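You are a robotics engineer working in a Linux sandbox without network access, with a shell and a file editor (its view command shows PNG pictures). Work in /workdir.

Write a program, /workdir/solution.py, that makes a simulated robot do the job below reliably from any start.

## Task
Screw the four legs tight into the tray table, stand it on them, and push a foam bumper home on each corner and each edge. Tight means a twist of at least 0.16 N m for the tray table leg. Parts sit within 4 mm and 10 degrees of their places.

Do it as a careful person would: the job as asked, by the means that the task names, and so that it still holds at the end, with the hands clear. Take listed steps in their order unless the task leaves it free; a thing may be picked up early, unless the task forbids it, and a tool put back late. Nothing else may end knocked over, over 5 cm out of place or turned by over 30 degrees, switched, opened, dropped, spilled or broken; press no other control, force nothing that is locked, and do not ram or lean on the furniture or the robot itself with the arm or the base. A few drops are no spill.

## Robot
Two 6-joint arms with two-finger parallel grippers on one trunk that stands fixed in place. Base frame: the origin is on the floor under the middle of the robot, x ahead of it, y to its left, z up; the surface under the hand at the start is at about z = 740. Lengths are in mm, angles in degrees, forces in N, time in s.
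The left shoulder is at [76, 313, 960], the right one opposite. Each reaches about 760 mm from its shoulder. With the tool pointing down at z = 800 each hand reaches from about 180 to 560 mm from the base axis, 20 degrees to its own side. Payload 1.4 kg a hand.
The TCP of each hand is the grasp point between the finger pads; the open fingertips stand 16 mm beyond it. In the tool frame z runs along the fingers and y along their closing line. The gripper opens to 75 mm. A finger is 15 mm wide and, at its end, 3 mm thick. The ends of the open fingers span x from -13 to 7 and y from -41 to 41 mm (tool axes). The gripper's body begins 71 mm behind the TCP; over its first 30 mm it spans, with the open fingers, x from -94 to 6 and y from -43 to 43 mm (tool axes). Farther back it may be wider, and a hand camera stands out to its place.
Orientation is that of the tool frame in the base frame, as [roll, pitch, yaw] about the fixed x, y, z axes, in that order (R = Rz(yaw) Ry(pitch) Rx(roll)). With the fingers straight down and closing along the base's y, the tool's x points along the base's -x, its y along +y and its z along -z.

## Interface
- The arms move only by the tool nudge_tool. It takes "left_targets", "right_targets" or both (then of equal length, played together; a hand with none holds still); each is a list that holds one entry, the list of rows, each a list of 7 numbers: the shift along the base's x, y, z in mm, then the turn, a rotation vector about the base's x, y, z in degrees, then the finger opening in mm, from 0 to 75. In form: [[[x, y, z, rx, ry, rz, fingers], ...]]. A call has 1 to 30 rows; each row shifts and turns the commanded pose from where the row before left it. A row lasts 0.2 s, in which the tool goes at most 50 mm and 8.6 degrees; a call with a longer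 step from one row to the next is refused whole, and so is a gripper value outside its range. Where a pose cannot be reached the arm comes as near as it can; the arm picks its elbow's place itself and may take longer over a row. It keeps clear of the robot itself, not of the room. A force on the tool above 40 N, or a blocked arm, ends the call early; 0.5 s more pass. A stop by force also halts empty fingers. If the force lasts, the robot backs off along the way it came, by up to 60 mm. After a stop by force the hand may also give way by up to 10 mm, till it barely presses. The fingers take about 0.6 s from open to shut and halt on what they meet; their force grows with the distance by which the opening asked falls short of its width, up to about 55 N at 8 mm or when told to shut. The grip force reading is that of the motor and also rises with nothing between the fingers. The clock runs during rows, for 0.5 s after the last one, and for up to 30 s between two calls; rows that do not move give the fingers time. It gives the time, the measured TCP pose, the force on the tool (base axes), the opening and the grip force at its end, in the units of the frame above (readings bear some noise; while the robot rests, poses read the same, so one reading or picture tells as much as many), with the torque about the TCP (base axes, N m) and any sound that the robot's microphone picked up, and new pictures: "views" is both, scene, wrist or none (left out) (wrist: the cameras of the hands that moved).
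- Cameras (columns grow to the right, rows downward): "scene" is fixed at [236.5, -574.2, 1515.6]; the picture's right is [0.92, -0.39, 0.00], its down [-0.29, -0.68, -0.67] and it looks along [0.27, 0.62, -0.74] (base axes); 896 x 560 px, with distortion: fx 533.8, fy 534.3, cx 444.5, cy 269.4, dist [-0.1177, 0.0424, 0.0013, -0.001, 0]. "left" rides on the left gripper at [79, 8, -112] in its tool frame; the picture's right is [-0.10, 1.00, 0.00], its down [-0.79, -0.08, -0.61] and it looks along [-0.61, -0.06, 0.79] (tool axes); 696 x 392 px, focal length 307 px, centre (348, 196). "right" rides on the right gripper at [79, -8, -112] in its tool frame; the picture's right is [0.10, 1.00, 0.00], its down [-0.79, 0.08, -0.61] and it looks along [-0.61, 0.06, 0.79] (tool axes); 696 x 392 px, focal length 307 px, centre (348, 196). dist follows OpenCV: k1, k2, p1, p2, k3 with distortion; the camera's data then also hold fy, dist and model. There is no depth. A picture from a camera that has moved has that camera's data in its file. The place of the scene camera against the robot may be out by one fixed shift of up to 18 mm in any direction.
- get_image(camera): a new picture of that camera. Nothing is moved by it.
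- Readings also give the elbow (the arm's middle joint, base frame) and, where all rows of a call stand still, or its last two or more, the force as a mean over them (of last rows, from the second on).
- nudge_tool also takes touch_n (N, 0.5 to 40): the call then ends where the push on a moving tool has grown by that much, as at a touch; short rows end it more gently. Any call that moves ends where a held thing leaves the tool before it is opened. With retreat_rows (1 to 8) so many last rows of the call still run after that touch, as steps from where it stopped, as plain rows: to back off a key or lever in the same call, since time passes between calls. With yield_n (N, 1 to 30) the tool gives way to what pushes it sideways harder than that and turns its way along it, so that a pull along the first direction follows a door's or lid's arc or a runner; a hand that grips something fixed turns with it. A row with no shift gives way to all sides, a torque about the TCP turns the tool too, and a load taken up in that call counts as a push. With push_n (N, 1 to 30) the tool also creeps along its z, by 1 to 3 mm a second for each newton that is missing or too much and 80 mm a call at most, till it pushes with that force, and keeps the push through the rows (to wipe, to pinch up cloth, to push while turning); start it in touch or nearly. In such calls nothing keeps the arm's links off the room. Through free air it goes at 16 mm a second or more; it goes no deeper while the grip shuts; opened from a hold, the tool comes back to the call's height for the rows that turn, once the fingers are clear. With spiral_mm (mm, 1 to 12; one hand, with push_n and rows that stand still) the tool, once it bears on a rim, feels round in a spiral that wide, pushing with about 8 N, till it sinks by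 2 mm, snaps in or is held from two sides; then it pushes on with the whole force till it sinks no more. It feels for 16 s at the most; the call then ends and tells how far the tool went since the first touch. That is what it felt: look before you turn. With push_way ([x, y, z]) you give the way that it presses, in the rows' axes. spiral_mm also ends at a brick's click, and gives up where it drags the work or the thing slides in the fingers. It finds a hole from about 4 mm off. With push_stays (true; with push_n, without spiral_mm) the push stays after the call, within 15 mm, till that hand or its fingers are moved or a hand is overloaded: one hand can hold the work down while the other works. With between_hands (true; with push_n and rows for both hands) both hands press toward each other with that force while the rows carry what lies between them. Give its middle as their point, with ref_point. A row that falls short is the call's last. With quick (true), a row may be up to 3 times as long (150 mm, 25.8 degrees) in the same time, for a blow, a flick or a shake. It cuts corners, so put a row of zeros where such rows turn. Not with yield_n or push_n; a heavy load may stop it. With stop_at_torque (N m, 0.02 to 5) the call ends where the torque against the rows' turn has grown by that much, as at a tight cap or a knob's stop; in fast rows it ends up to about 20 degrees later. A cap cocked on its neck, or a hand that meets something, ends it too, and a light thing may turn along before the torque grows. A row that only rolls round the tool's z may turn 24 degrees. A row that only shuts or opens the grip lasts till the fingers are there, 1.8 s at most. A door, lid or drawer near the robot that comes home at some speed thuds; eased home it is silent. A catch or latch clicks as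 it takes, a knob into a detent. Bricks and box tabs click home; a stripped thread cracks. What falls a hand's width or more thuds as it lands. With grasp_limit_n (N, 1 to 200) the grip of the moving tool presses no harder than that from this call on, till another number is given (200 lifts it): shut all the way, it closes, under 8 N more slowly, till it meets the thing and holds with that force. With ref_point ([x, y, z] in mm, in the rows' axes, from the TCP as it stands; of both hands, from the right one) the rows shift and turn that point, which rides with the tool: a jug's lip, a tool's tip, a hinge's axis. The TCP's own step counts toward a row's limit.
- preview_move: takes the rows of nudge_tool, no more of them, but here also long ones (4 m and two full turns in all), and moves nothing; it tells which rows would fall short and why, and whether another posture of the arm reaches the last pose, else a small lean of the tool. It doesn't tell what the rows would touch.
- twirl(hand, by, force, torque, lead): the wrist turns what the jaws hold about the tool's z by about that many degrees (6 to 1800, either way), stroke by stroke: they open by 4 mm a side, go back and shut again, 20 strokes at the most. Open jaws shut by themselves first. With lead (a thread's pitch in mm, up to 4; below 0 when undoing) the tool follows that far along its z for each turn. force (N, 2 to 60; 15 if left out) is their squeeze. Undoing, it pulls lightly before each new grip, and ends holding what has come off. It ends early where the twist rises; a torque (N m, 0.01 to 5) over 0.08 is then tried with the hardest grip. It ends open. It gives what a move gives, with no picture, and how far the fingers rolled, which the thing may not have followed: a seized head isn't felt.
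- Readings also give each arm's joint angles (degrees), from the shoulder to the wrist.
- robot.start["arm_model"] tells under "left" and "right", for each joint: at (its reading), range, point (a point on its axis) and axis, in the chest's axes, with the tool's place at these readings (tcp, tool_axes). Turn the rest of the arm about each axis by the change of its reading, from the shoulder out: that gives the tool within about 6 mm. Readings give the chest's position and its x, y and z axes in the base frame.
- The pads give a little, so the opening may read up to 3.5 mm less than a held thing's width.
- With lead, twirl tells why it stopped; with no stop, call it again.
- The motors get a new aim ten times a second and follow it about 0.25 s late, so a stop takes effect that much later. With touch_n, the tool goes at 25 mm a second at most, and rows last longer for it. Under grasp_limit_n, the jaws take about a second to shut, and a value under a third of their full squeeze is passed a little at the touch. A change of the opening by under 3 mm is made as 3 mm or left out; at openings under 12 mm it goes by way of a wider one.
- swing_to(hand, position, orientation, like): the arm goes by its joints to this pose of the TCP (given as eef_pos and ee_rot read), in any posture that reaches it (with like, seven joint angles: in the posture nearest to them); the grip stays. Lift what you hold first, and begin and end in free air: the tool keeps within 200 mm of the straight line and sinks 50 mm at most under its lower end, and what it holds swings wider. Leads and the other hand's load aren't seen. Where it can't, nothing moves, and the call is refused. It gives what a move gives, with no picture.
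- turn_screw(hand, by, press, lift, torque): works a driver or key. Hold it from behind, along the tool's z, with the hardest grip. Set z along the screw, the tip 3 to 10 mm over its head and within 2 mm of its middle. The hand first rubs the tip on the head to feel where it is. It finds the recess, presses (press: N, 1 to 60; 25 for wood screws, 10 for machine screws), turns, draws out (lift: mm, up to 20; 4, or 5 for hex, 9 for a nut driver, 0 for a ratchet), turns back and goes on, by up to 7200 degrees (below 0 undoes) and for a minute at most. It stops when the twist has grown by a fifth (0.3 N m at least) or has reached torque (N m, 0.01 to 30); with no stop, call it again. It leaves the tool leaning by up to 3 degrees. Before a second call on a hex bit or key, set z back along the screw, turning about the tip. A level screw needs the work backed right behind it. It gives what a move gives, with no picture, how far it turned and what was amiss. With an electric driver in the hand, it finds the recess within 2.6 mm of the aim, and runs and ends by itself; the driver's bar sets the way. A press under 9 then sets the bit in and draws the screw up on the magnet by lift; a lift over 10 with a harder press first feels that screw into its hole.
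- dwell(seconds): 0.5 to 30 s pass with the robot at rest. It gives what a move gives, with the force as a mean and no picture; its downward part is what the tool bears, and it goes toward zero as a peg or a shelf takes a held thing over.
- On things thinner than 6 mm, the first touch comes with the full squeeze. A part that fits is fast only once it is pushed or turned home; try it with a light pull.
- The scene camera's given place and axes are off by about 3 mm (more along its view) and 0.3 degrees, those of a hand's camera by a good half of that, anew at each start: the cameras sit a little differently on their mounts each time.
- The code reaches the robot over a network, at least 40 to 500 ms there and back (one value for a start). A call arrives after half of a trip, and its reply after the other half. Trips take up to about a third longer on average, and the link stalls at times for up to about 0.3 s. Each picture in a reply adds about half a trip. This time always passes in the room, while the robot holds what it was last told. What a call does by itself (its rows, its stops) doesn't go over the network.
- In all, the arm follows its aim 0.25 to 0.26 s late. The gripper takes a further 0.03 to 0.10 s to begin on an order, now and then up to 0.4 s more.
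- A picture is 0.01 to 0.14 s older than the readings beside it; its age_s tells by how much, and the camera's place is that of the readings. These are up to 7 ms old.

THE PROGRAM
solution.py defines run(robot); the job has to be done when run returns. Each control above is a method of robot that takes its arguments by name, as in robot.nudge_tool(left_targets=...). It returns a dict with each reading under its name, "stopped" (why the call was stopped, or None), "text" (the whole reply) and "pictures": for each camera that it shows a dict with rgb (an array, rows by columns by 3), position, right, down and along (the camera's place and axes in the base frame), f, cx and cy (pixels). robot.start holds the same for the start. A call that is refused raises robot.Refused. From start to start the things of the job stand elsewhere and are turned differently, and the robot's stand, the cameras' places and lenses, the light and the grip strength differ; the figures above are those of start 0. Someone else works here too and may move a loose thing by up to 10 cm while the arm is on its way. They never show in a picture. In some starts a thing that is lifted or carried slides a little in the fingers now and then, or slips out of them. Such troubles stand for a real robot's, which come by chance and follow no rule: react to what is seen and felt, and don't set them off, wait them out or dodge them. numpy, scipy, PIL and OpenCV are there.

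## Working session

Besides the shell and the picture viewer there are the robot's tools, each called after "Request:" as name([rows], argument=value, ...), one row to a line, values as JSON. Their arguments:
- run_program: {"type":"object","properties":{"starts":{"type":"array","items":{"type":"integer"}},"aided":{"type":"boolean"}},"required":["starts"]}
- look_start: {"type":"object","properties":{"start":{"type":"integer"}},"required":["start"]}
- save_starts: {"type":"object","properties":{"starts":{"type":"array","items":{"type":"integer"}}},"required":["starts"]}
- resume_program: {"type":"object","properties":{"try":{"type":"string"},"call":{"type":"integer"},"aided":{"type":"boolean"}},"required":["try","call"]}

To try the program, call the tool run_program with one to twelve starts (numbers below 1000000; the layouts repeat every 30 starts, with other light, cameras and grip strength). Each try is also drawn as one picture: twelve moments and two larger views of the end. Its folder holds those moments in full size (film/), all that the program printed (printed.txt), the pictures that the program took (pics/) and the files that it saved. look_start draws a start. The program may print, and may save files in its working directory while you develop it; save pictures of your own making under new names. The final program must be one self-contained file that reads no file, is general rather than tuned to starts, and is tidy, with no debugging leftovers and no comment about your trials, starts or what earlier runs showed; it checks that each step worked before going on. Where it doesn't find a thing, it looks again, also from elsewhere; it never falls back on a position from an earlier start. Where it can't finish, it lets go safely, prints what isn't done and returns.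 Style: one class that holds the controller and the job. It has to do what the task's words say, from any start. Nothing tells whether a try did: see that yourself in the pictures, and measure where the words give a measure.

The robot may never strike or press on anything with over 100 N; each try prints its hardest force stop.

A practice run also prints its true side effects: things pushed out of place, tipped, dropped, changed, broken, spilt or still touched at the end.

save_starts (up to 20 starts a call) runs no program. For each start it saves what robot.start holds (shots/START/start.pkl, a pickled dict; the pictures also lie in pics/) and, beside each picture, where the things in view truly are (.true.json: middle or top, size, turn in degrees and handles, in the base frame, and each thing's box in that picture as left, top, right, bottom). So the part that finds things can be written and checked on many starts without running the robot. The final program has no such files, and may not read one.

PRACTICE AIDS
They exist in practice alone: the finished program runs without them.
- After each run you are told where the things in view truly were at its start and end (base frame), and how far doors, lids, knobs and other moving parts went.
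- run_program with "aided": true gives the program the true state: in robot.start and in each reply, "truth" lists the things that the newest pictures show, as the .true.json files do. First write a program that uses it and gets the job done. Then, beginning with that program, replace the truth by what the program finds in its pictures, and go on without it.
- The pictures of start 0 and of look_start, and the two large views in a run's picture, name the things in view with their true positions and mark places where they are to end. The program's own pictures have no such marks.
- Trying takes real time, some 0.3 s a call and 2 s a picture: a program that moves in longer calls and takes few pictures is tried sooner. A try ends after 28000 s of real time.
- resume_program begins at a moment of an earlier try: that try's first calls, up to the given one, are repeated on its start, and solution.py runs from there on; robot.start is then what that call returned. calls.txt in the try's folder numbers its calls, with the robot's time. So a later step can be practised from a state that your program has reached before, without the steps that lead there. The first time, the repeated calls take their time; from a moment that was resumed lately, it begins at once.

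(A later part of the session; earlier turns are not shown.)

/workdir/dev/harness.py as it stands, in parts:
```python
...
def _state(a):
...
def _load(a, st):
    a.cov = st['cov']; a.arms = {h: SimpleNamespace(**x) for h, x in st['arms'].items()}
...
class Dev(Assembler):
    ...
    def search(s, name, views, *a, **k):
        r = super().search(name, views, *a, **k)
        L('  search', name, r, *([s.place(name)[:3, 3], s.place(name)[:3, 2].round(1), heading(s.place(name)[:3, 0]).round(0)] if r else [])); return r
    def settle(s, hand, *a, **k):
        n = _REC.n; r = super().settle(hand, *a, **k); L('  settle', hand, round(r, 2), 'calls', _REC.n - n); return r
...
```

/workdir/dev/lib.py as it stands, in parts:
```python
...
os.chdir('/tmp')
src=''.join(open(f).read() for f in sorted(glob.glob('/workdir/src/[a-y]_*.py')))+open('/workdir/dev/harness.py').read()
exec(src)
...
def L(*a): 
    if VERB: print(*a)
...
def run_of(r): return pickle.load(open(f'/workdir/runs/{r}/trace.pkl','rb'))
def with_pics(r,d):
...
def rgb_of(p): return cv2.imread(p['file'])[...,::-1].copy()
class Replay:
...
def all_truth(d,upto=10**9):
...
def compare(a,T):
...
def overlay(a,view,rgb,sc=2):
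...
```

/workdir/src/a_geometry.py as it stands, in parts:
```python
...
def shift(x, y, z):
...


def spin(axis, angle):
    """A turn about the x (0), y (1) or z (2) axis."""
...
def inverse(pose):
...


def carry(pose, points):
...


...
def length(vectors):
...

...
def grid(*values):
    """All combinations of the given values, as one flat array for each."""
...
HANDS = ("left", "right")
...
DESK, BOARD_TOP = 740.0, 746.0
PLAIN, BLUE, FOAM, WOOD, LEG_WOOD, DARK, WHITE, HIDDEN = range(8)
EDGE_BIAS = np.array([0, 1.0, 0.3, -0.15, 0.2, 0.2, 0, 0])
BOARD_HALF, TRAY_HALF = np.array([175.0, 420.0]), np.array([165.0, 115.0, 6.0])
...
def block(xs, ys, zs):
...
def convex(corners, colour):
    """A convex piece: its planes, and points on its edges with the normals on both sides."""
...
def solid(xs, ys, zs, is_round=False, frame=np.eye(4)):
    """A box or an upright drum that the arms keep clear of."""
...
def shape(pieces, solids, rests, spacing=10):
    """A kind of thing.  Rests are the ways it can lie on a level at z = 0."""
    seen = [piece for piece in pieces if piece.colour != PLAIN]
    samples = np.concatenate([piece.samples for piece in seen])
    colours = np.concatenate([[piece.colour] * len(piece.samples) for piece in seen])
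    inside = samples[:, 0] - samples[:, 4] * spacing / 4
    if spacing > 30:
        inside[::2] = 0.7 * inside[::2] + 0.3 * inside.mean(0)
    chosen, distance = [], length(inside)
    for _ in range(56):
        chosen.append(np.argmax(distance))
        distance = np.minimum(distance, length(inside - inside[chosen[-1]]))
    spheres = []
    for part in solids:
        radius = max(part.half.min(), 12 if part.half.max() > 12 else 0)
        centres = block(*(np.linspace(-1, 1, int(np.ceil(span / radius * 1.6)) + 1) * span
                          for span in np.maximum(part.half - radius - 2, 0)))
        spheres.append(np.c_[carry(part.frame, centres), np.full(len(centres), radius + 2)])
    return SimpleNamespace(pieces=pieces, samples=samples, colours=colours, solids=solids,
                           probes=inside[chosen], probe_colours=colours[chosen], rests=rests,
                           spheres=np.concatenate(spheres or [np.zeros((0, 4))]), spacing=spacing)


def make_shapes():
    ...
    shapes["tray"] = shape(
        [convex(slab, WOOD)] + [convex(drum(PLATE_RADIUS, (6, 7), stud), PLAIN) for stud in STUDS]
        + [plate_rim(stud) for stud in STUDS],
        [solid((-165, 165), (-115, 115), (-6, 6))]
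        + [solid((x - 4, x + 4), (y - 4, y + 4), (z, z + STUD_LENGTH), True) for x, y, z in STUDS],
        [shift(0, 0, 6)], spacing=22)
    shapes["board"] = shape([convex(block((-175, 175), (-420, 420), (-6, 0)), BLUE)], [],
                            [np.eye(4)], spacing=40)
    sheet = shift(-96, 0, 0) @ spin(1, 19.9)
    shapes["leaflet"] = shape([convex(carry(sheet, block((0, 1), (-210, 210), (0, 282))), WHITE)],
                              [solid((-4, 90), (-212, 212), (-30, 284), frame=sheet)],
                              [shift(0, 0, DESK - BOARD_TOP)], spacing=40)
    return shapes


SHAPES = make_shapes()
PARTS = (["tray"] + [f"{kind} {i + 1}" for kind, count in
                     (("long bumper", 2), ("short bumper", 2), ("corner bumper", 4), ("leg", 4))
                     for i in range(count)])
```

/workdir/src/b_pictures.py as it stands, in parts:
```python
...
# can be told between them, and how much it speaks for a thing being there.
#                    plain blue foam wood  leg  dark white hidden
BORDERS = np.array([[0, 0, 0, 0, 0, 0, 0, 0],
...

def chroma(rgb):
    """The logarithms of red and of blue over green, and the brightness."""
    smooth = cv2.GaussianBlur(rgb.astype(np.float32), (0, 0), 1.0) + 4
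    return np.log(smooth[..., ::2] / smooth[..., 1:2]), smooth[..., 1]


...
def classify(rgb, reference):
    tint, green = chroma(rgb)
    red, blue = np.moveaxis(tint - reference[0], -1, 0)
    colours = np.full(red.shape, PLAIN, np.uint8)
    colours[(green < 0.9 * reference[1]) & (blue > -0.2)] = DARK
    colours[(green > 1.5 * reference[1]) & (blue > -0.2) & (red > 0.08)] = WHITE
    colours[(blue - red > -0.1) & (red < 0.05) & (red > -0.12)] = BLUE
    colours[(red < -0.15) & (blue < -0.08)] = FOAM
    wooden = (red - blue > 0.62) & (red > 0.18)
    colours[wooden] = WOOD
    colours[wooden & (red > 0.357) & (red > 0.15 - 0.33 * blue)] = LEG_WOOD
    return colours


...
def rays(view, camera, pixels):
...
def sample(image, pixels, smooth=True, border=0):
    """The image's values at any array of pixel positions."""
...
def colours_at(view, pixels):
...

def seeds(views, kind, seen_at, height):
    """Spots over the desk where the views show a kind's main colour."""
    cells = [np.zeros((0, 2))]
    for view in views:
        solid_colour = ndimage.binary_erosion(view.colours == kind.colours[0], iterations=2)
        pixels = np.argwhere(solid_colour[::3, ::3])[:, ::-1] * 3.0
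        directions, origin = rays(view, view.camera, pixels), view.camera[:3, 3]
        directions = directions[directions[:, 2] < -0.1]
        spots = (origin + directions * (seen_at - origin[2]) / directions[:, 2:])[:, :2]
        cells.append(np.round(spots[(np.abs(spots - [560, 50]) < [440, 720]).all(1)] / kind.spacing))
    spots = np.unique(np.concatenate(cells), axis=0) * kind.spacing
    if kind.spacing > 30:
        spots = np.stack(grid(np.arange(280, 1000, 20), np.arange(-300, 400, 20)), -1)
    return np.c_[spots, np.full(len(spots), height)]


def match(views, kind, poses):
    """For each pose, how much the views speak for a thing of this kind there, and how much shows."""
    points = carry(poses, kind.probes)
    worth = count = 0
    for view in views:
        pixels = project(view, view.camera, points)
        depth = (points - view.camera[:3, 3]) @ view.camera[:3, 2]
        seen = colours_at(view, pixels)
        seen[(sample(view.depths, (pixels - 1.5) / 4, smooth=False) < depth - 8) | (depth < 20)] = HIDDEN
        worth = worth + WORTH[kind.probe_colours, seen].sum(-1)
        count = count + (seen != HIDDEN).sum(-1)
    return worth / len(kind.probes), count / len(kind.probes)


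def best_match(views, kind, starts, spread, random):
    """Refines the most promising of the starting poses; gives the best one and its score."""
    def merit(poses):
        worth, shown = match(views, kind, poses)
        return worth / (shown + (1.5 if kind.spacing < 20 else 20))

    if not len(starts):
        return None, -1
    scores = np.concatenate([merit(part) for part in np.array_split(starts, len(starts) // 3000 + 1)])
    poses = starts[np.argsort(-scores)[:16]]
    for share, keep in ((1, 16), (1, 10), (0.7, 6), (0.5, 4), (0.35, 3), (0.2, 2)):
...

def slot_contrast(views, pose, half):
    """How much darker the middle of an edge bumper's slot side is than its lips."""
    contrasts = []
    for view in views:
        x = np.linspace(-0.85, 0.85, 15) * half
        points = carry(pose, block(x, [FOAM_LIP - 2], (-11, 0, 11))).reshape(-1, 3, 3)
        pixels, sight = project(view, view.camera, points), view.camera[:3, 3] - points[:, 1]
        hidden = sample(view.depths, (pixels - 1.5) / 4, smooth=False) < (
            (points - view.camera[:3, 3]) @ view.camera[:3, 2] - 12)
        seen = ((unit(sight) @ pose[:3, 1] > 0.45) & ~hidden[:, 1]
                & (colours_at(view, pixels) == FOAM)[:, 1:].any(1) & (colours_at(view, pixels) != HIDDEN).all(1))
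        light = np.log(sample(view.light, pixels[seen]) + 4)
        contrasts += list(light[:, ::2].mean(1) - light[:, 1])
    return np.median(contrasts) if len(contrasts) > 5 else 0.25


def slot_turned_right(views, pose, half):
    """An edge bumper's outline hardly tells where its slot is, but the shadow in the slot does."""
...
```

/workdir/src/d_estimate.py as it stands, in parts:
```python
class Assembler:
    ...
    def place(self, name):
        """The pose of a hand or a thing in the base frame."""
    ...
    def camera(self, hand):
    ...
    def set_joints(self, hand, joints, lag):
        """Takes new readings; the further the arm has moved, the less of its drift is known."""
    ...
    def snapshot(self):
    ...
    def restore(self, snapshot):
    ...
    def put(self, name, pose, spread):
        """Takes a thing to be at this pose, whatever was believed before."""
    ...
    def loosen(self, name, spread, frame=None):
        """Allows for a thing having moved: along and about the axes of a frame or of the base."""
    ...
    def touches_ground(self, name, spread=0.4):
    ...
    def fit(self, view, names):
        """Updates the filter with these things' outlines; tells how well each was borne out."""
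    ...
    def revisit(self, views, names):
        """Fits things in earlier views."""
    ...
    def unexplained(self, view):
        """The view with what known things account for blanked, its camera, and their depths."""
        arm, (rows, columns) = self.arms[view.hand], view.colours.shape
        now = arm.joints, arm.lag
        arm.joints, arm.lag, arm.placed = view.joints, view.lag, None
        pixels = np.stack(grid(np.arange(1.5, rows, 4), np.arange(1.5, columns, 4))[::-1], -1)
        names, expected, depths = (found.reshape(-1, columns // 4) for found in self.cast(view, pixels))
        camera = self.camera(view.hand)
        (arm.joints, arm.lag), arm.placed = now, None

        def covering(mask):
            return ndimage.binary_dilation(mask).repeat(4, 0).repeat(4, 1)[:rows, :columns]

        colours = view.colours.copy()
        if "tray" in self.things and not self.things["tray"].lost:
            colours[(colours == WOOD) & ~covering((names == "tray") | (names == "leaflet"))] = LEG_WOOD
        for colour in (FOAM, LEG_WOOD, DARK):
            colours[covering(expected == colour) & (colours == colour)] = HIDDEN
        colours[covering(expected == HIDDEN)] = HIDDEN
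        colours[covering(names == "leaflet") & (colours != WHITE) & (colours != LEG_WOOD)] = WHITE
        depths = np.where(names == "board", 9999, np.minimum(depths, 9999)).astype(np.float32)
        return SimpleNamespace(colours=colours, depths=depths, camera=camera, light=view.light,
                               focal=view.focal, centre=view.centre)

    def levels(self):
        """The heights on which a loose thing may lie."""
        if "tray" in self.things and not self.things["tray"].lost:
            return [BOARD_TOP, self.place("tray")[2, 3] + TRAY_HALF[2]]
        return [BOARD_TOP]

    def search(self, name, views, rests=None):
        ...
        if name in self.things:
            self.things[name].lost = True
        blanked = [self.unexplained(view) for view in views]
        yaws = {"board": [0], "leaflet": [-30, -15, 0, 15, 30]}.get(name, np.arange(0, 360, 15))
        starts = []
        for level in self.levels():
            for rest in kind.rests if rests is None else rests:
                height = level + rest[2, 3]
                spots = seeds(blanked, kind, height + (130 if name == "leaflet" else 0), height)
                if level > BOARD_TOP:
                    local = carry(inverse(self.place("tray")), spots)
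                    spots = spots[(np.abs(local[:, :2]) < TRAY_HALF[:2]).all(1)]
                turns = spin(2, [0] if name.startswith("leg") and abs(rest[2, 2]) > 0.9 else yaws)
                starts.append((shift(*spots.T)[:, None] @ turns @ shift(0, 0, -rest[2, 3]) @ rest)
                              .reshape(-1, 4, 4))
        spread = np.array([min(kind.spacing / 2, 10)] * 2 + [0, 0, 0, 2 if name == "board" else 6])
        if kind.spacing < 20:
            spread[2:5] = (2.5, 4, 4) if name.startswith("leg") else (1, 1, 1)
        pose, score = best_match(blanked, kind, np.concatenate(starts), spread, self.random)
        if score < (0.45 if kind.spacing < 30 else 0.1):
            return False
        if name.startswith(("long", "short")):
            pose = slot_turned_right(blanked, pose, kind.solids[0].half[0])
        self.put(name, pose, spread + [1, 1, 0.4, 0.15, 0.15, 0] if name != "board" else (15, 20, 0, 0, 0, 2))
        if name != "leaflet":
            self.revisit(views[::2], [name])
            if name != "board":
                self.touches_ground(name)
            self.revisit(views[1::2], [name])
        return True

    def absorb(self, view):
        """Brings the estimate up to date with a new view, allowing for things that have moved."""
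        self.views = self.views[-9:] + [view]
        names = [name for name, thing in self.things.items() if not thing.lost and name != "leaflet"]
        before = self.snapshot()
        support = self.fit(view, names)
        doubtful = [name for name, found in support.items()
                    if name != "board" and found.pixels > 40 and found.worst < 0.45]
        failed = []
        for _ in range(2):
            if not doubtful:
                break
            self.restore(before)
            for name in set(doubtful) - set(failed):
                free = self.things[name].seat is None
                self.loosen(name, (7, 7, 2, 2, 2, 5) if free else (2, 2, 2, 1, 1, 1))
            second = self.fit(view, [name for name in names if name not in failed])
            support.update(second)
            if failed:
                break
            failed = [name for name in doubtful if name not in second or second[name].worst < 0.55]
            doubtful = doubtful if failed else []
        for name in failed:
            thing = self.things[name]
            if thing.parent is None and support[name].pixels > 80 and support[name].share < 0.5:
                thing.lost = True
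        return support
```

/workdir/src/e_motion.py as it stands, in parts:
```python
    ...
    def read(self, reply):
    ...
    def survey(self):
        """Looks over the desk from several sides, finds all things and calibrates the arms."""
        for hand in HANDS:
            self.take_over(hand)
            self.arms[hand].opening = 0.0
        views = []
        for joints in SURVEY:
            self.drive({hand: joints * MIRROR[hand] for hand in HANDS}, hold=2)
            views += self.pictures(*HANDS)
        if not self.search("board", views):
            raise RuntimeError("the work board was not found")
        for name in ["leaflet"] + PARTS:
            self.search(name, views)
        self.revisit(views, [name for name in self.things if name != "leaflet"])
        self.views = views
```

View /workdir/pics/o.png

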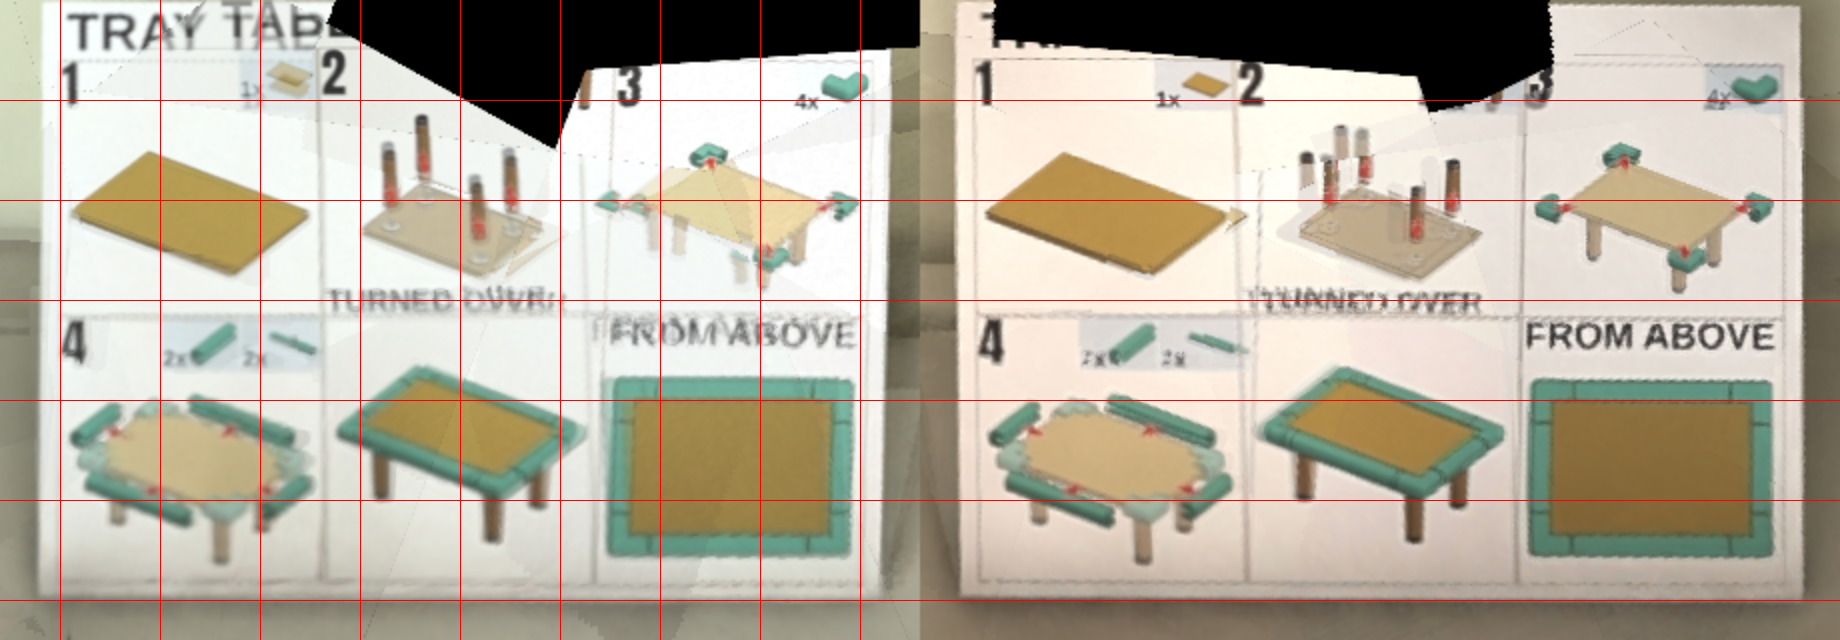

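```bash
cd /workdir; python3 - <<'E'
import re
s=open('src/a_geometry.py').read()
s=s.replace("PLAIN, BLUE, FOAM, WOOD, LEG_WOOD, DARK, WHITE, HIDDEN = range(8)","PLAIN, BLUE, FOAM, WOOD, LEG_WOOD, DARK, HIDDEN = range(7)")
s=s.replace("EDGE_BIAS = np.array([0, 1.0, 0.3, -0.15, 0.2, 0.2, 0, 0])","EDGE_BIAS = np.array([0, 1.0, 0.3, -0.15, 0.2, 0.2, 0])")
old=s[s.index("    sheet = shift(-96, 0, 0)"):s.index("    return shapes\n")]
s=s.replace(old,'''    sheet = shift(-96, 0, DESK - BOARD_TOP) @ spin(1, 26.8)
    drawings = ([(193, 193), (155, 224), (76, 193), (113, 163)], [(47, 90), (16, 108), (-46, 84), (-22, 63)],
                [(-85, 100), (-185, 100), (-185, 32), (-85, 32)])
    shapes["leaflet"] = shape(
        [convex(carry(sheet, block((0.5, 1), (-210, 210), (0, 297))), PLAIN)]
        + [convex(carry(sheet, np.array([(x, y, z) for x in (0, 0.3) for y, z in drawing])), WOOD)
           for drawing in drawings],
        [solid((-2, 70), (-211, 211), (-40, 298), frame=sheet)], [np.eye(4)], spacing=25)
''')
s=s.replace("""    if spacing > 30:
        inside[::2] = 0.7 * inside[::2] + 0.3 * inside.mean(0)
""","")
s=s.replace("inside = samples[:, 0] - samples[:, 4] * spacing / 4","inside = samples[:, 0] - samples[:, 4] * spacing / 4")
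open('src/a_geometry.py','w').write(s)
s=open('src/b_pictures.py').read()
old=s[s.index("#                    plain blue"):s.index("def chroma")]
s=s.replace(old,'''BORDERS = np.array([[0, 0, 0, 0, 0, 0, 0],
                    [1, 0, 0, 0, 0, 0, 0],
                    [1, 1, 0, 1, 1, 1, 0],
                    [1, 1, 1, 0, 1, 1, 0],
                    [1, 1, 1, 1, 0, 1, 0],
                    [1, 1, 1, 1, 1, 0, 0]], bool)
WORTH = np.array([[0, 0, 0, 0, 0, 0, 0],
                  [-1.5, 1, 0.3, 0.3, 0.3, 0, 0],
                  [-1.5, -1.5, 1, -1.5, -0.3, -0.3, 0],
                  [-1.5, -1.5, 0, 1, 0.3, 0, 0],
                  [-1.5, -1.5, -0.3, -0.6, 1, -0.2, 0],
                  [-1.5, -1.5, -0.3, -1.5, -0.2, 1, 0]])


''')
s=s.replace("    colours[(green > 1.5 * reference[1]) & (blue > -0.2) & (red > 0.08)] = WHITE\n","")
old=s[s.index("def seeds("):s.index("def slot_contrast")]
s=s.replace(old,'''def seeds(views, kind, seen_at, height):
    """Spots over the desk where the views show a kind's main colour."""
    if kind.spacing > 24:
        spots = np.stack(grid(np.arange(280, 1000, 20), np.arange(-300, 400, 20)), -1)
        return np.c_[spots, np.full(len(spots), height)]
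    cells = [np.zeros((0, 2))]
    for view in views:
        solid_colour = ndimage.binary_erosion(view.colours == kind.colours[0], iterations=2)
        pixels = np.argwhere(solid_colour[::3, ::3])[:, ::-1] * 3.0
        directions, origin = rays(view, view.camera, pixels), view.camera[:3, 3]
        directions = directions[directions[:, 2] < -0.1]
        spots = (origin + directions * (seen_at - origin[2]) / directions[:, 2:])[:, :2]
        cells.append(np.round(spots[(np.abs(spots - [560, 50]) < [440, 720]).all(1)] / kind.spacing))
    spots = np.unique(np.concatenate(cells), axis=0) * kind.spacing
    return np.c_[spots, np.full(len(spots), height)]


def match(views, kind, poses, strictness=1.0, every=1):
    """For each pose, how much the views speak for a thing of this kind there, and how much shows."""
    points, expected = carry(poses, kind.probes[:len(kind.probes) // every]), kind.probe_colours
    table = np.where(WORTH < 0, WORTH * strictness, WORTH).astype(np.float32)
    worth = count = 0
    for view in views:
        local = carry(inverse(view.camera), points.reshape(-1, 3)).reshape(points.shape).astype(np.float32)
        pixels = view.focal * local[..., :2] / np.maximum(local[..., 2:], 1) + view.centre.astype(np.float32)
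        seen = colours_at(view, pixels)
        seen[(sample(view.depths, pixels / 4 - 0.375, smooth=False) < local[..., 2] - 8)
             | (local[..., 2] < 20)] = HIDDEN
        worth = worth + table[expected[:seen.shape[-1]], seen].mean(-1)
        count = count + (seen != HIDDEN).mean(-1)
    return worth, count


def best_match(views, kind, starts, spread, random):
    """Refines the most promising of the starting poses; gives the best one and its score."""
    def merit(poses, strictness, every=1):
        worth, shown = match(views, kind, poses, strictness, every)
        return worth / (shown + (1.5 if kind.spacing < 20 else 20))

    if not len(starts):
        return None, -1
    scores = np.concatenate([merit(part, 0.3, 2) for part in np.array_split(starts, len(starts) // 3000 + 1)])
    poses = starts[np.argsort(-scores)[:60]]
    for share, keep, count, strictness in ((1, 60, 30, 0.4), (1, 30, 50, 0.6), (0.7, 16, 70, 1), (0.5, 8, 90, 1),
                                           (0.35, 4, 90, 1), (0.2, 2, 90, 1), (0.12, 1, 90, 1)):
        tries = np.repeat(poses[:keep, None], count, 1)
        steps = random.normal(size=tries.shape[:2] + (6,)) * spread * share
        steps[:, 0] = 0
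        turns = Rotation.from_rotvec(steps[..., 3:].reshape(-1, 3), degrees=True).as_matrix()
        tries[..., :3, :3] = turns.reshape(-1, count, 3, 3) @ tries[..., :3, :3]
        tries[..., :3, 3] += steps[..., :3]
        scores = merit(tries, strictness)
        order = np.argsort(-scores.max(1))
        poses = tries[order, scores.argmax(1)[order]]
    worth, shown = match(views, kind, poses[0])
    return poses[0], worth / (shown + 0.4)


''')
open('src/b_pictures.py','w').write(s)
s=open('src/d_estimate.py').read()
old=s[s.index("        colours = view.colours.copy()\n"):s.index("        depths = np.where(names == \"board\"")]
s=s.replace(old,'''        colours = view.colours.copy()
        if self.is_known("tray") and self.is_known("leaflet"):
            colours[(colours == WOOD) & ~covering((names == "tray") | (names == "leaflet"))] = LEG_WOOD
        for colour in (FOAM, LEG_WOOD, DARK):
            colours[covering(expected == colour) & (colours == colour)] = HIDDEN
        colours[covering(expected == HIDDEN)] = HIDDEN
        colours[covering(names == "leaflet") & (colours == FOAM)] = PLAIN
''')
s=s.replace('''    def levels(self):''','''    def is_known(self, name):
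        return name in self.things and not self.things[name].lost

    def levels(self):''')
s=s.replace('''if "tray" in self.things and not self.things["tray"].lost:
            return [BOARD''','''if self.is_known("tray"):
            return [BOARD''')
s=s.replace('''spots = seeds(blanked, kind, height + (130 if name == "leaflet" else 0), height)''','''spots = seeds(blanked, kind, height)''')
s=s.replace('''        if name != "leaflet":
            self.revisit(views[::2], [name])
            if name != "board":
                self.touches_ground(name)
            self.revisit(views[1::2], [name])
''','''        self.revisit(views[::2], [name])
        if name in PARTS:
            self.touches_ground(name)
        self.revisit(views[1::2], [name])
''')
s=s.replace('''if not thing.lost and name != "leaflet"]''','''if not thing.lost]''')
s=s.replace("if score < (0.45 if kind.spacing < 30 else 0.1):","self.score = score\n        if score < (0.45 if kind.spacing < 24 else 0.1):")
open('src/d_estimate.py','w').write(s)
s=open('src/b_pictures.py').read()
s=s.replace("def seeds(views, kind, seen_at, height):","def seeds(views, kind, height):").replace("(seen_at - origin[2])","(height - origin[2])")
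open('src/b_pictures.py','w').write(s)
s=open('src/e_motion.py').read()
s=s.replace('''self.revisit(views, [name for name in self.things if name != "leaflet"])''','self.revisit(views, list(self.things))')
open('src/e_motion.py','w').write(s)
s=open('dev/harness.py').read()
s=s.replace("L('  search', name, r,","L('  search', name, r, round(float(s.score), 2),")
open('dev/harness.py','w').write(s)
E
cat > dev/s5.py <<'E'
exec(open('/workdir/dev/lib.py').read())
VERB='-v' in sys.argv
for s in [x for x in sys.argv[1:] if x!='-v']:
    r='007_start'+s;R=Replay(r);a=Dev(R);_REC=SimpleNamespace(n=0,t=0,truth=None);t=time.time();a.survey()
    print(s,round(time.time()-t),compare(a,all_truth(R.d)),flush=True)
    pickle.dump((_state(a),a.views),open(f'/tmp/sv{s}.pkl','wb'))
E
(OMP_NUM_THREADS=1 python3 dev/s5.py 0 1 5 8 9 12 > /tmp/a.txt 2>&1 & OMP_NUM_THREADS=1 python3 dev/s5.py 14 16 17 19 22 25 > /tmp/b.txt 2>&1; wait); cat /tmp/a.txt /tmp/b.txt
```

```text
0 18 le1:221,-392,12/38 le2:-2,-1,-0/2 le3:4,17,-3/3 le4:-2,0,1/-0 let:[-360.   78.    6.] board [ 0. -2.]
1 16 try:[214.  -1.  -1.] lo1:[211.  -1.  -1.] slot [ 0.  1. -0.] lo2:[211.  -1.  -1.] slot [0. 1. 0.] sh1:[50.  0. -1.] slot [0. 1. 0.] sh2:[210.  -2.  -2.] slot [0. 1. 0.] co1:[217.  -1.  -1.] co2:[127.  -0.  -0.] co3:[127.   0.  -0.] co4:[217.  -1.  -0.] le1:179,-65,-2/1 le2:218,-3,-3/1 le3:217,-2,-4/0 le4:161,-69,-3/1 let:[214.  -3.   4.] board [-211.    1.]
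5 14 try:MISSING lo1:[129.   1.  -1.] slot [0. 1. 0.] lo2:[129.   2.  -0.] slot [-0. -1. -0.] sh1:[-30.   1.  -0.] slot [ 0.  1. -0.] sh2:[129.   1.  -0.] slot [ 0.  1. -0.] co1:[81. -1.  1.] co2:[81. -1.  0.] co3:MISSING co4:MISSING le1:6,58,0/0 le2:MISSING le3:MISSING le4:MISSING let:[-227.  -12.    6.] board [-115.    1.]
8 14 try:MISSING lo1:[71. -0. -1.] slot [0. 1. 0.] lo2:[73. -1. -1.] slot [0.  1.  0.1] sh1:[70.  1. -0.] slot [ 0.  1. -0.] sh2:[70. -0. -1.] slot [ 0.  1. -0.] co1:[95.  0. -0.] co2:[93.  0.  0.] co3:[ 5.  1. -0.] co4:[3. 2. 0.] le1:-83,-20,0/-2 le2:95,-3,-2/1 le3:MISSING le4:MISSING let:[-292.   65.    6.] board [-92.  -3.]
9 16 lo2:[-11. -63.   0.] slot [0. 1. 0.] sh1:[ 31. 125.  -0.] slot [-0.  1.  0.] sh2:[-30. 125.   0.] slot [ 0.  1. -0.] le1:55,-172,24/-45 le2:0,-0,1/-0 le3:0,-1,-0/1 le4:-1,-0,-1/-0 board [-2.  1.]
12 16 lo2:[-29. -62.  -0.] slot [0. 1. 0.] sh1:[ 31. 126.   0.] slot [-0.   1.   0.1] sh2:[-29. 126.   0.] slot [-0.   1.   0.1] co4:[ 148. -578.   13.] le1:52,-124,32/-51 le2:-0,1,-1/-1 le3:1,11,-3/-5 le4:-1,1,0/-1 let:[-393.   -3.    6.] board [-2.  1.]
14 16 le1:0,-1,0/1 le2:0,-0,-0/-0 le3:-0,-1,-0/1 le4:-1,-1,1/0 board [ 1. -2.]
16 19 sh2:[ 0.  3. -1.] slot [-0. -1. -0.] co4:[ 8. 15.  5.] le1:-11,-0,-4/41 le2:-8,-10,-0/-1 le3:-1,-2,1/-1 le4:-8,11,9/-17 let:[-349.  120.    6.] board [-8.  4.]
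Traceback (most recent call last):
  File "/workdir/dev/s5.py", line 4, in <module>
    r='007_start'+s;R=Replay(r);a=Dev(R);_REC=SimpleNamespace(n=0,t=0,truth=None);t=time.time();a.survey()
                                                                                                ~~~~~~~~^^
  File "<string>", line 1267, in survey
RuntimeError: the work board was not found
```

```bash
cd /workdir; python3 - <<'E'
s=open('src/a_geometry.py').read()
s=s.replace("""    chosen, distance = [], length(inside)
""","""    if spacing > 30:
        inside[::2] = 0.7 * inside[::2] + 0.3 * inside.mean(0)
    chosen, distance = [], length(inside)
""")
open('src/a_geometry.py','w').write(s)
s=open('src/b_pictures.py').read()
old=s[s.index("def best_match("):s.index("def slot_contrast")]
s=s.replace(old,'''def distinct(poses, scores, count, apart):
    """The indices of the best poses, with those left out that lie near a better one."""
    marks = carry(poses, 40 * np.eye(4, 3)).reshape(len(poses), -1)
    chosen, scores = [], scores.copy()
    while len(chosen) < count and np.isfinite(scores.max()):
        chosen.append(np.argmax(scores))
        scores[np.abs(marks - marks[chosen[-1]]).max(1) < apart] = -np.inf
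    return chosen


def best_matches(views, kind, starts, spread, random):
    """Refines the most promising of the starting poses; gives a few of them with their scores."""
    def merit(poses, strictness, every=1):
        worth, shown = match(views, kind, poses, strictness, every)
        return worth / (shown + (1.5 if kind.spacing < 20 else 20))

    poses = starts
    scores = np.concatenate([merit(part, 0.4, 2) for part in np.array_split(starts, len(starts) // 3000 + 1)])
    for share, keep, count, strictness in ((1, 60, 30, 0.5), (1, 30, 50, 0.8), (0.7, 16, 70, 1),
                                           (0.5, 8, 90, 1), (0.3, 6, 90, 1), (0.15, 4, 90, 1)):
        tries = np.repeat(poses[distinct(poses @ kind.same, scores, keep, 1.5 * kind.spacing), None], count, 1)
        steps = random.normal(size=tries.shape[:2] + (6,)) * spread * share
        steps[:, 0] = 0
        turns = Rotation.from_rotvec(steps[..., 3:].reshape(-1, 3), degrees=True).as_matrix()
        tries[..., :3, :3] = turns.reshape(-1, count, 3, 3) @ tries[..., :3, :3]
        tries[..., :3, 3] += steps[..., :3]
        scores = merit(tries, strictness)
        poses, scores = tries[np.arange(len(tries)), scores.argmax(1)], scores.max(1)
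    chosen = distinct(poses @ kind.same, scores, 3, kind.spacing)
    poses = poses[[i for i in chosen if scores[i] > 0.7 * scores.max()]]
    worth, shown = match(views, kind, poses)
    return poses, worth / (shown + 0.4)


''')
s=s.replace('''    marks = carry(poses, 40 * np.eye(4, 3)).reshape(len(poses), -1)
''','''    marks = np.concatenate([poses[:, :3, 3], 40 * poses[:, :3, 2 if is_round else 1]], -1)
''').replace("def distinct(poses, scores, count, apart):","def distinct(poses, scores, count, apart, is_round):")
s=s.replace("distinct(poses @ kind.same, scores, keep, 1.5 * kind.spacing)","distinct(poses, scores, keep, 1.5 * kind.spacing, is_round)").replace("distinct(poses @ kind.same, scores, 3, kind.spacing)","distinct(poses, scores, 3, kind.spacing, is_round)")
s=s.replace("    poses = starts\n    scores = np.conc","    poses, is_round = starts, kind is SHAPES[\"leg\"]\n    scores = np.conc")
open('src/b_pictures.py','w').write(s)
s=open('src/d_estimate.py').read()
s=s.replace('''        for colour in (FOAM, LEG_WOOD, DARK):
            colours[covering(expected == colour) & (colours == colour)] = HIDDEN
''','''        for colour in (FOAM, LEG_WOOD, DARK):
            colours[covering(expected == colour) & (colours == colour)] = HIDDEN
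        if not self.is_known("leaflet"):
            colours[covering(names == "tray")] = PLAIN
''')
old=s[s.index("        pose, score = best_match("):s.index("    def absorb(")]
s=s.replace(old,'''        starts = np.concatenate(starts)
        if not len(starts):
            return False
        before, best, most = self.snapshot(), None, -np.inf
        for pose, score in zip(*best_matches(blanked, kind, starts, spread, self.random)):
            if score < (0.4 if kind.spacing < 30 else 0.1):
                continue
            if name.startswith(("long", "short")):
                pose = slot_turned_right(blanked, pose, kind.solids[0].half[0])
            self.put(name, pose, spread + [1, 1, 0.4, 0.15, 0.15, 0] if name != "board" else (15, 20, 0, 0, 0, 2))
            if name.startswith("leg"):
                self.loosen(name, (0, 0, 8, 0, 0, 0), pose)
            nearest = sorted(views, key=lambda view: -match([blanked[views.index(view)]], kind, pose)[0])
            self.revisit(nearest[:3], [name])
            if name in PARTS:
                self.touches_ground(name)
            supports = [support[name] for support in self.revisit(nearest, [name]) if name in support]
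            evidence = sum(found.pixels * (found.share + found.worst - 0.8) for found in supports)
            self.note(name, score, evidence, supports)
            if evidence > most:
                best, most = self.snapshot(), evidence
            self.restore(before)
        if most > 40:
            self.restore(best)
        return most > 40

    def note(self, *a):
        pass

''')
s=s.replace("""            nearest = sorted(views, key=lambda view: -match([blanked[views.index(view)]], kind, pose)[0])
""","""            nearest = [views[i] for i in np.argsort([-match([view], kind, pose)[0] for view in blanked])]
""")
open('src/d_estimate.py','w').write(s)
s=open('src/e_motion.py').read()
s=s.replace('''["leaflet"] + PARTS:''','''PARTS[:1] + ["leaflet"] + PARTS[1:]:''')
open('src/e_motion.py','w').write(s)
s=open('dev/harness.py').read()
s=s.replace("L('  search', name, r, round(float(s.score), 2),","L('  search', name, r,")
s=s.replace("    def settle(s,","""    def note(s, name, score, ev, sup):
        L('    cand', name, round(float(score), 2), round(ev), s.place(name)[:3, 3], s.place(name)[:3, 2], s.place(name)[:3, 1], ' '.join(f'{x.pixels:.0f}/{x.share:.2f}' for x in sup))
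    def settle(s,""")
open('dev/harness.py','w').write(s)
E
cat > dev/all.sh <<'E'
(OMP_NUM_THREADS=1 python3 dev/s5.py -v 0 1 5 8 9 12 > /tmp/a.txt 2>&1 & OMP_NUM_THREADS=1 python3 dev/s5.py -v 14 16 17 19 22 25 > /tmp/b.txt 2>&1; wait); cat /tmp/a.txt /tmp/b.txt | grep -v '^  '
E
bash dev/all.sh
```

```text
0 23 le1:-1,-1,-0/2 le2:-1,-0,0/-0 le3:-1,-1,1/1 le4:2,14,-1/10 board [0. 2.]
1 23 le1:1,-1,-1/-0 le2:0,-1,-0/1 le3:1,-0,-0/-0 le4:0,-0,-1/-0 board [ 7. -5.]
5 23 le1:-2,-1,0/1 le2:0,-1,0/-0 le3:-1,-1,-0/-0 le4:MISSING board [-4. -4.]
8 24 le1:0,-1,-0/1 le2:0,0,0/-0 le3:-1,0,-1/-0 le4:-1,1,-0/1 board [4. 1.]
9 25 le1:0,-2,-1/-1 le2:1,-1,-1/0 le3:-1,0,-1/-0 le4:0,-0,0/0 board [1. 4.]
12 25 sh2:[ 1.  1. -1.] slot [ 0. -1. -0.] le1:-0,1,-0/-0 le2:1,-1,-4/2 le3:-1,1,-1/-0 le4:-1,1,1/1 board [2. 8.]
14 23 le1:-0,-1,-0/1 le2:0,-1,0/1 le3:1,-0,-2/2 le4:-1,-1,1/1 board [-0.  0.]
16 23 le1:1,-1,-0/1 le2:-1,-1,1/0 le3:-1,-2,1/-0 le4:-0,-1,-0/-1 board [-3.  0.]
17 22 le1:1,1,-3/1 le2:-1,-0,0/1 le3:0,0,-1/-0 le4:1,0,-1/2 board [6. 1.]
19 23 sh2:[ 1.  3. -1.] slot [ 0. -1.  0.] le1:1,0,-2/1 le2:0,-1,-1/-0 le3:1,-0,-1/-1 le4:0,-0,-1/-0 board [16.  5.]
22 24 sh1:[0. 3. 0.] slot [ 0. -1.  0.] le1:-1,-1,-0/-0 le2:1,-0,-1/-0 le3:-0,-1,1/2 le4:2,-0,-7/2 board [1. 3.]
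25 25 le1:-0,0,-0/-0 le2:1,-0,-0/0 le3:-3,-0,2/-4 le4:0,-1,-0/-1 board [-8.  2.]
```

```bash
cd /workdir; grep -B14 '^5 ' /tmp/a.txt | cut -c1-220; grep -B5 '^0 ' /tmp/a.txt | cut -c1-220;grep -B4 '^22 ' /tmp/b.txt | cut -c1-220
cat > dev/s6.py <<'E'
exec(open('/workdir/dev/lib.py').read())
ims=[]
for s,picks in eval(sys.argv[1]):
    r=f'007_start{s}';d=with_pics(r,run_of(r));st,views=pickle.load(open(f'/tmp/sv{s}.pkl','rb'));a=Dev.__new__(Dev);_load(a,st)
    P=[c['pictures'][h] for c in d['calls'][:12] for h in HANDS if h in c['pictures']]
    for i in picks:
        v=views[i];a.set_joints(v.hand,v.joints,v.lag);sn=a.snapshot();a.fit(v,list(a.things));ims.append(overlay(a,v,rgb_of(P[i]),1));a.restore(sn)
cv2.imwrite('pics/o.png',np.vstack([np.hstack(ims[i:i+2]) for i in range(0,len(ims),2)]))
E
python3 dev/s6.py '[(5,(0,2,4,8)),(22,(0,2,4,5))]'
```

```text
    cand leg 1 0.76 -271 [461.3 407.1 764.6] [ 0.5 -0.9 -0. ] [0.2 0.  1. ] 232/0.41 163/0.23 124/0.21 252/0.41 312/0.47 241/0.30
    cand leg 1 0.73 -179 [454.7 420.7 763.7] [-0.5  0.9  0. ] [0.1 0.  1. ] 162/0.21 250/0.41 337/0.45 259/0.39 121/0.17 168/0.43
  search leg 1 True [477.6 375.5 763.4] [ 0.5 -0.9 -0. ] 28.0
    cand leg 2 0.73 827 [405.6 435.1 761.5] [-0.7 -0.7 -0. ] [-0.  0.  1.] 416/0.87 268/0.78 267/0.61 129/0.64 101/0.71 60/0.94
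    cand leg 2 0.69 -193 [417.1 445.8 766.1] [ 0.6  0.8 -0.1] [0.  0.1 1. ] 105/0.44 369/0.12 269/0.40 244/0.41 71/0.47
    cand leg 2 0.66 722 [575.5  14.9 756.2] [-0.3 -0.9 -0. ] [-0.2  0.1  1. ] 230/0.82 215/0.83 248/0.68 171/0.87 63/0.76 119/0.59 59/0.79 35/0.27
  search leg 2 True [405.6 435.1 761.5] [-0.7 -0.7 -0. ] -46.0
    cand leg 3 0.67 723 [574.7  12.6 755.9] [-0.3 -0.9 -0. ] [ 0.2 -0.1  1. ] 167/0.91 234/0.83 248/0.70 214/0.79 118/0.56 63/0.71 57/0.82 35/0.22
    cand leg 3 0.55 60 [584.3  33.9 748.2] [ 0.3  0.9 -0. ] [ 0.1 -0.   1. ] 202/0.73 227/0.51 209/0.62 248/0.54 63/0.54 86/0.43 117/0.29 8/0.00
    cand leg 3 0.54 87 [585.9  41.6 752.9] [ 0.3  0.9 -0. ] [-0.1  0.1  1. ] 177/0.84 216/0.53 252/0.51 245/0.57 82/0.48 62/0.57 127/0.29
  search leg 3 True [574.7  12.6 755.9] [-0.3 -0.9 -0. ] -19.0
    cand leg 4 0.54 -216 [405.6 378.6 801.6] [ 0.1 -0.1  1. ] [0.3 0.9 0. ] 220/0.61 113/0.33 212/0.30 153/0.21 100/0.30 124/0.09
    cand leg 4 0.42 -241 [407.4 375.7 812.7] [-0.1  0.1 -1. ] [-0.1 -1.  -0.1] 195/0.38 194/0.41 140/0.33 65/0.34 121/0.28 124/0.00
  search leg 4 False
5 23 le1:-2,-1,0/1 le2:0,-1,0/-0 le3:-1,-1,-0/-0 le4:MISSING board [-4. -4.]
  search leg 3 True [555.5 270.1 763.5] [ 1.  -0.3 -0. ] 74.0
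    cand leg 4 0.75 165 [758.6 434.  755.1] [ 0.4  0.9 -0.2] [0.1 0.2 1. ] 234/0.63 40/0.78 238/0.53 242/0.52 118/0.36 85/0.75
    cand leg 4 0.74 12 [763.4 429.5 749.6] [-0.2 -1.   0.1] [-0.2  0.1  1. ] 249/0.63 69/0.41 305/0.61 261/0.49 147/0.56 108/0.49
    cand leg 4 0.7 111 [770.6 460.7 748.4] [ 0.3  0.9 -0.2] [0.2 0.1 1. ] 41/0.89 218/0.77 203/0.63 250/0.36 85/0.43 57/0.72
  search leg 4 True [758.6 434.  755.1] [ 0.4  0.9 -0.2] 157.0
0 23 le1:-1,-1,-0/2 le2:-1,-0,0/-0 le3:-1,-1,1/1 le4:2,14,-1/10 board [0. 2.]
    cand leg 3 0.6 428 [445.3 218.8 810.7] [0. 0. 1.] [ 0.2  1.  -0. ] 170/0.81 141/0.71 198/0.68 97/0.91 60/0.68
  search leg 3 True [496.1 289.5 762.6] [ 1.   0.2 -0. ] 101.0
    cand leg 4 0.51 183 [448.  217.1 801.7] [ 0.1 -0.   1. ] [ 0.2  1.  -0. ] 167/0.94 65/0.84 90/0.34 113/0.50 62/0.19
  search leg 4 True [448.  217.1 801.7] [ 0.1 -0.   1. ] -14.0
22 24 sh1:[0. 3. 0.] slot [ 0. -1.  0.] le1:-1,-1,-0/-0 le2:1,-0,-1/-0 le3:-0,-1,1/2 le4:2,-0,-7/2 board [1. 3.]
```

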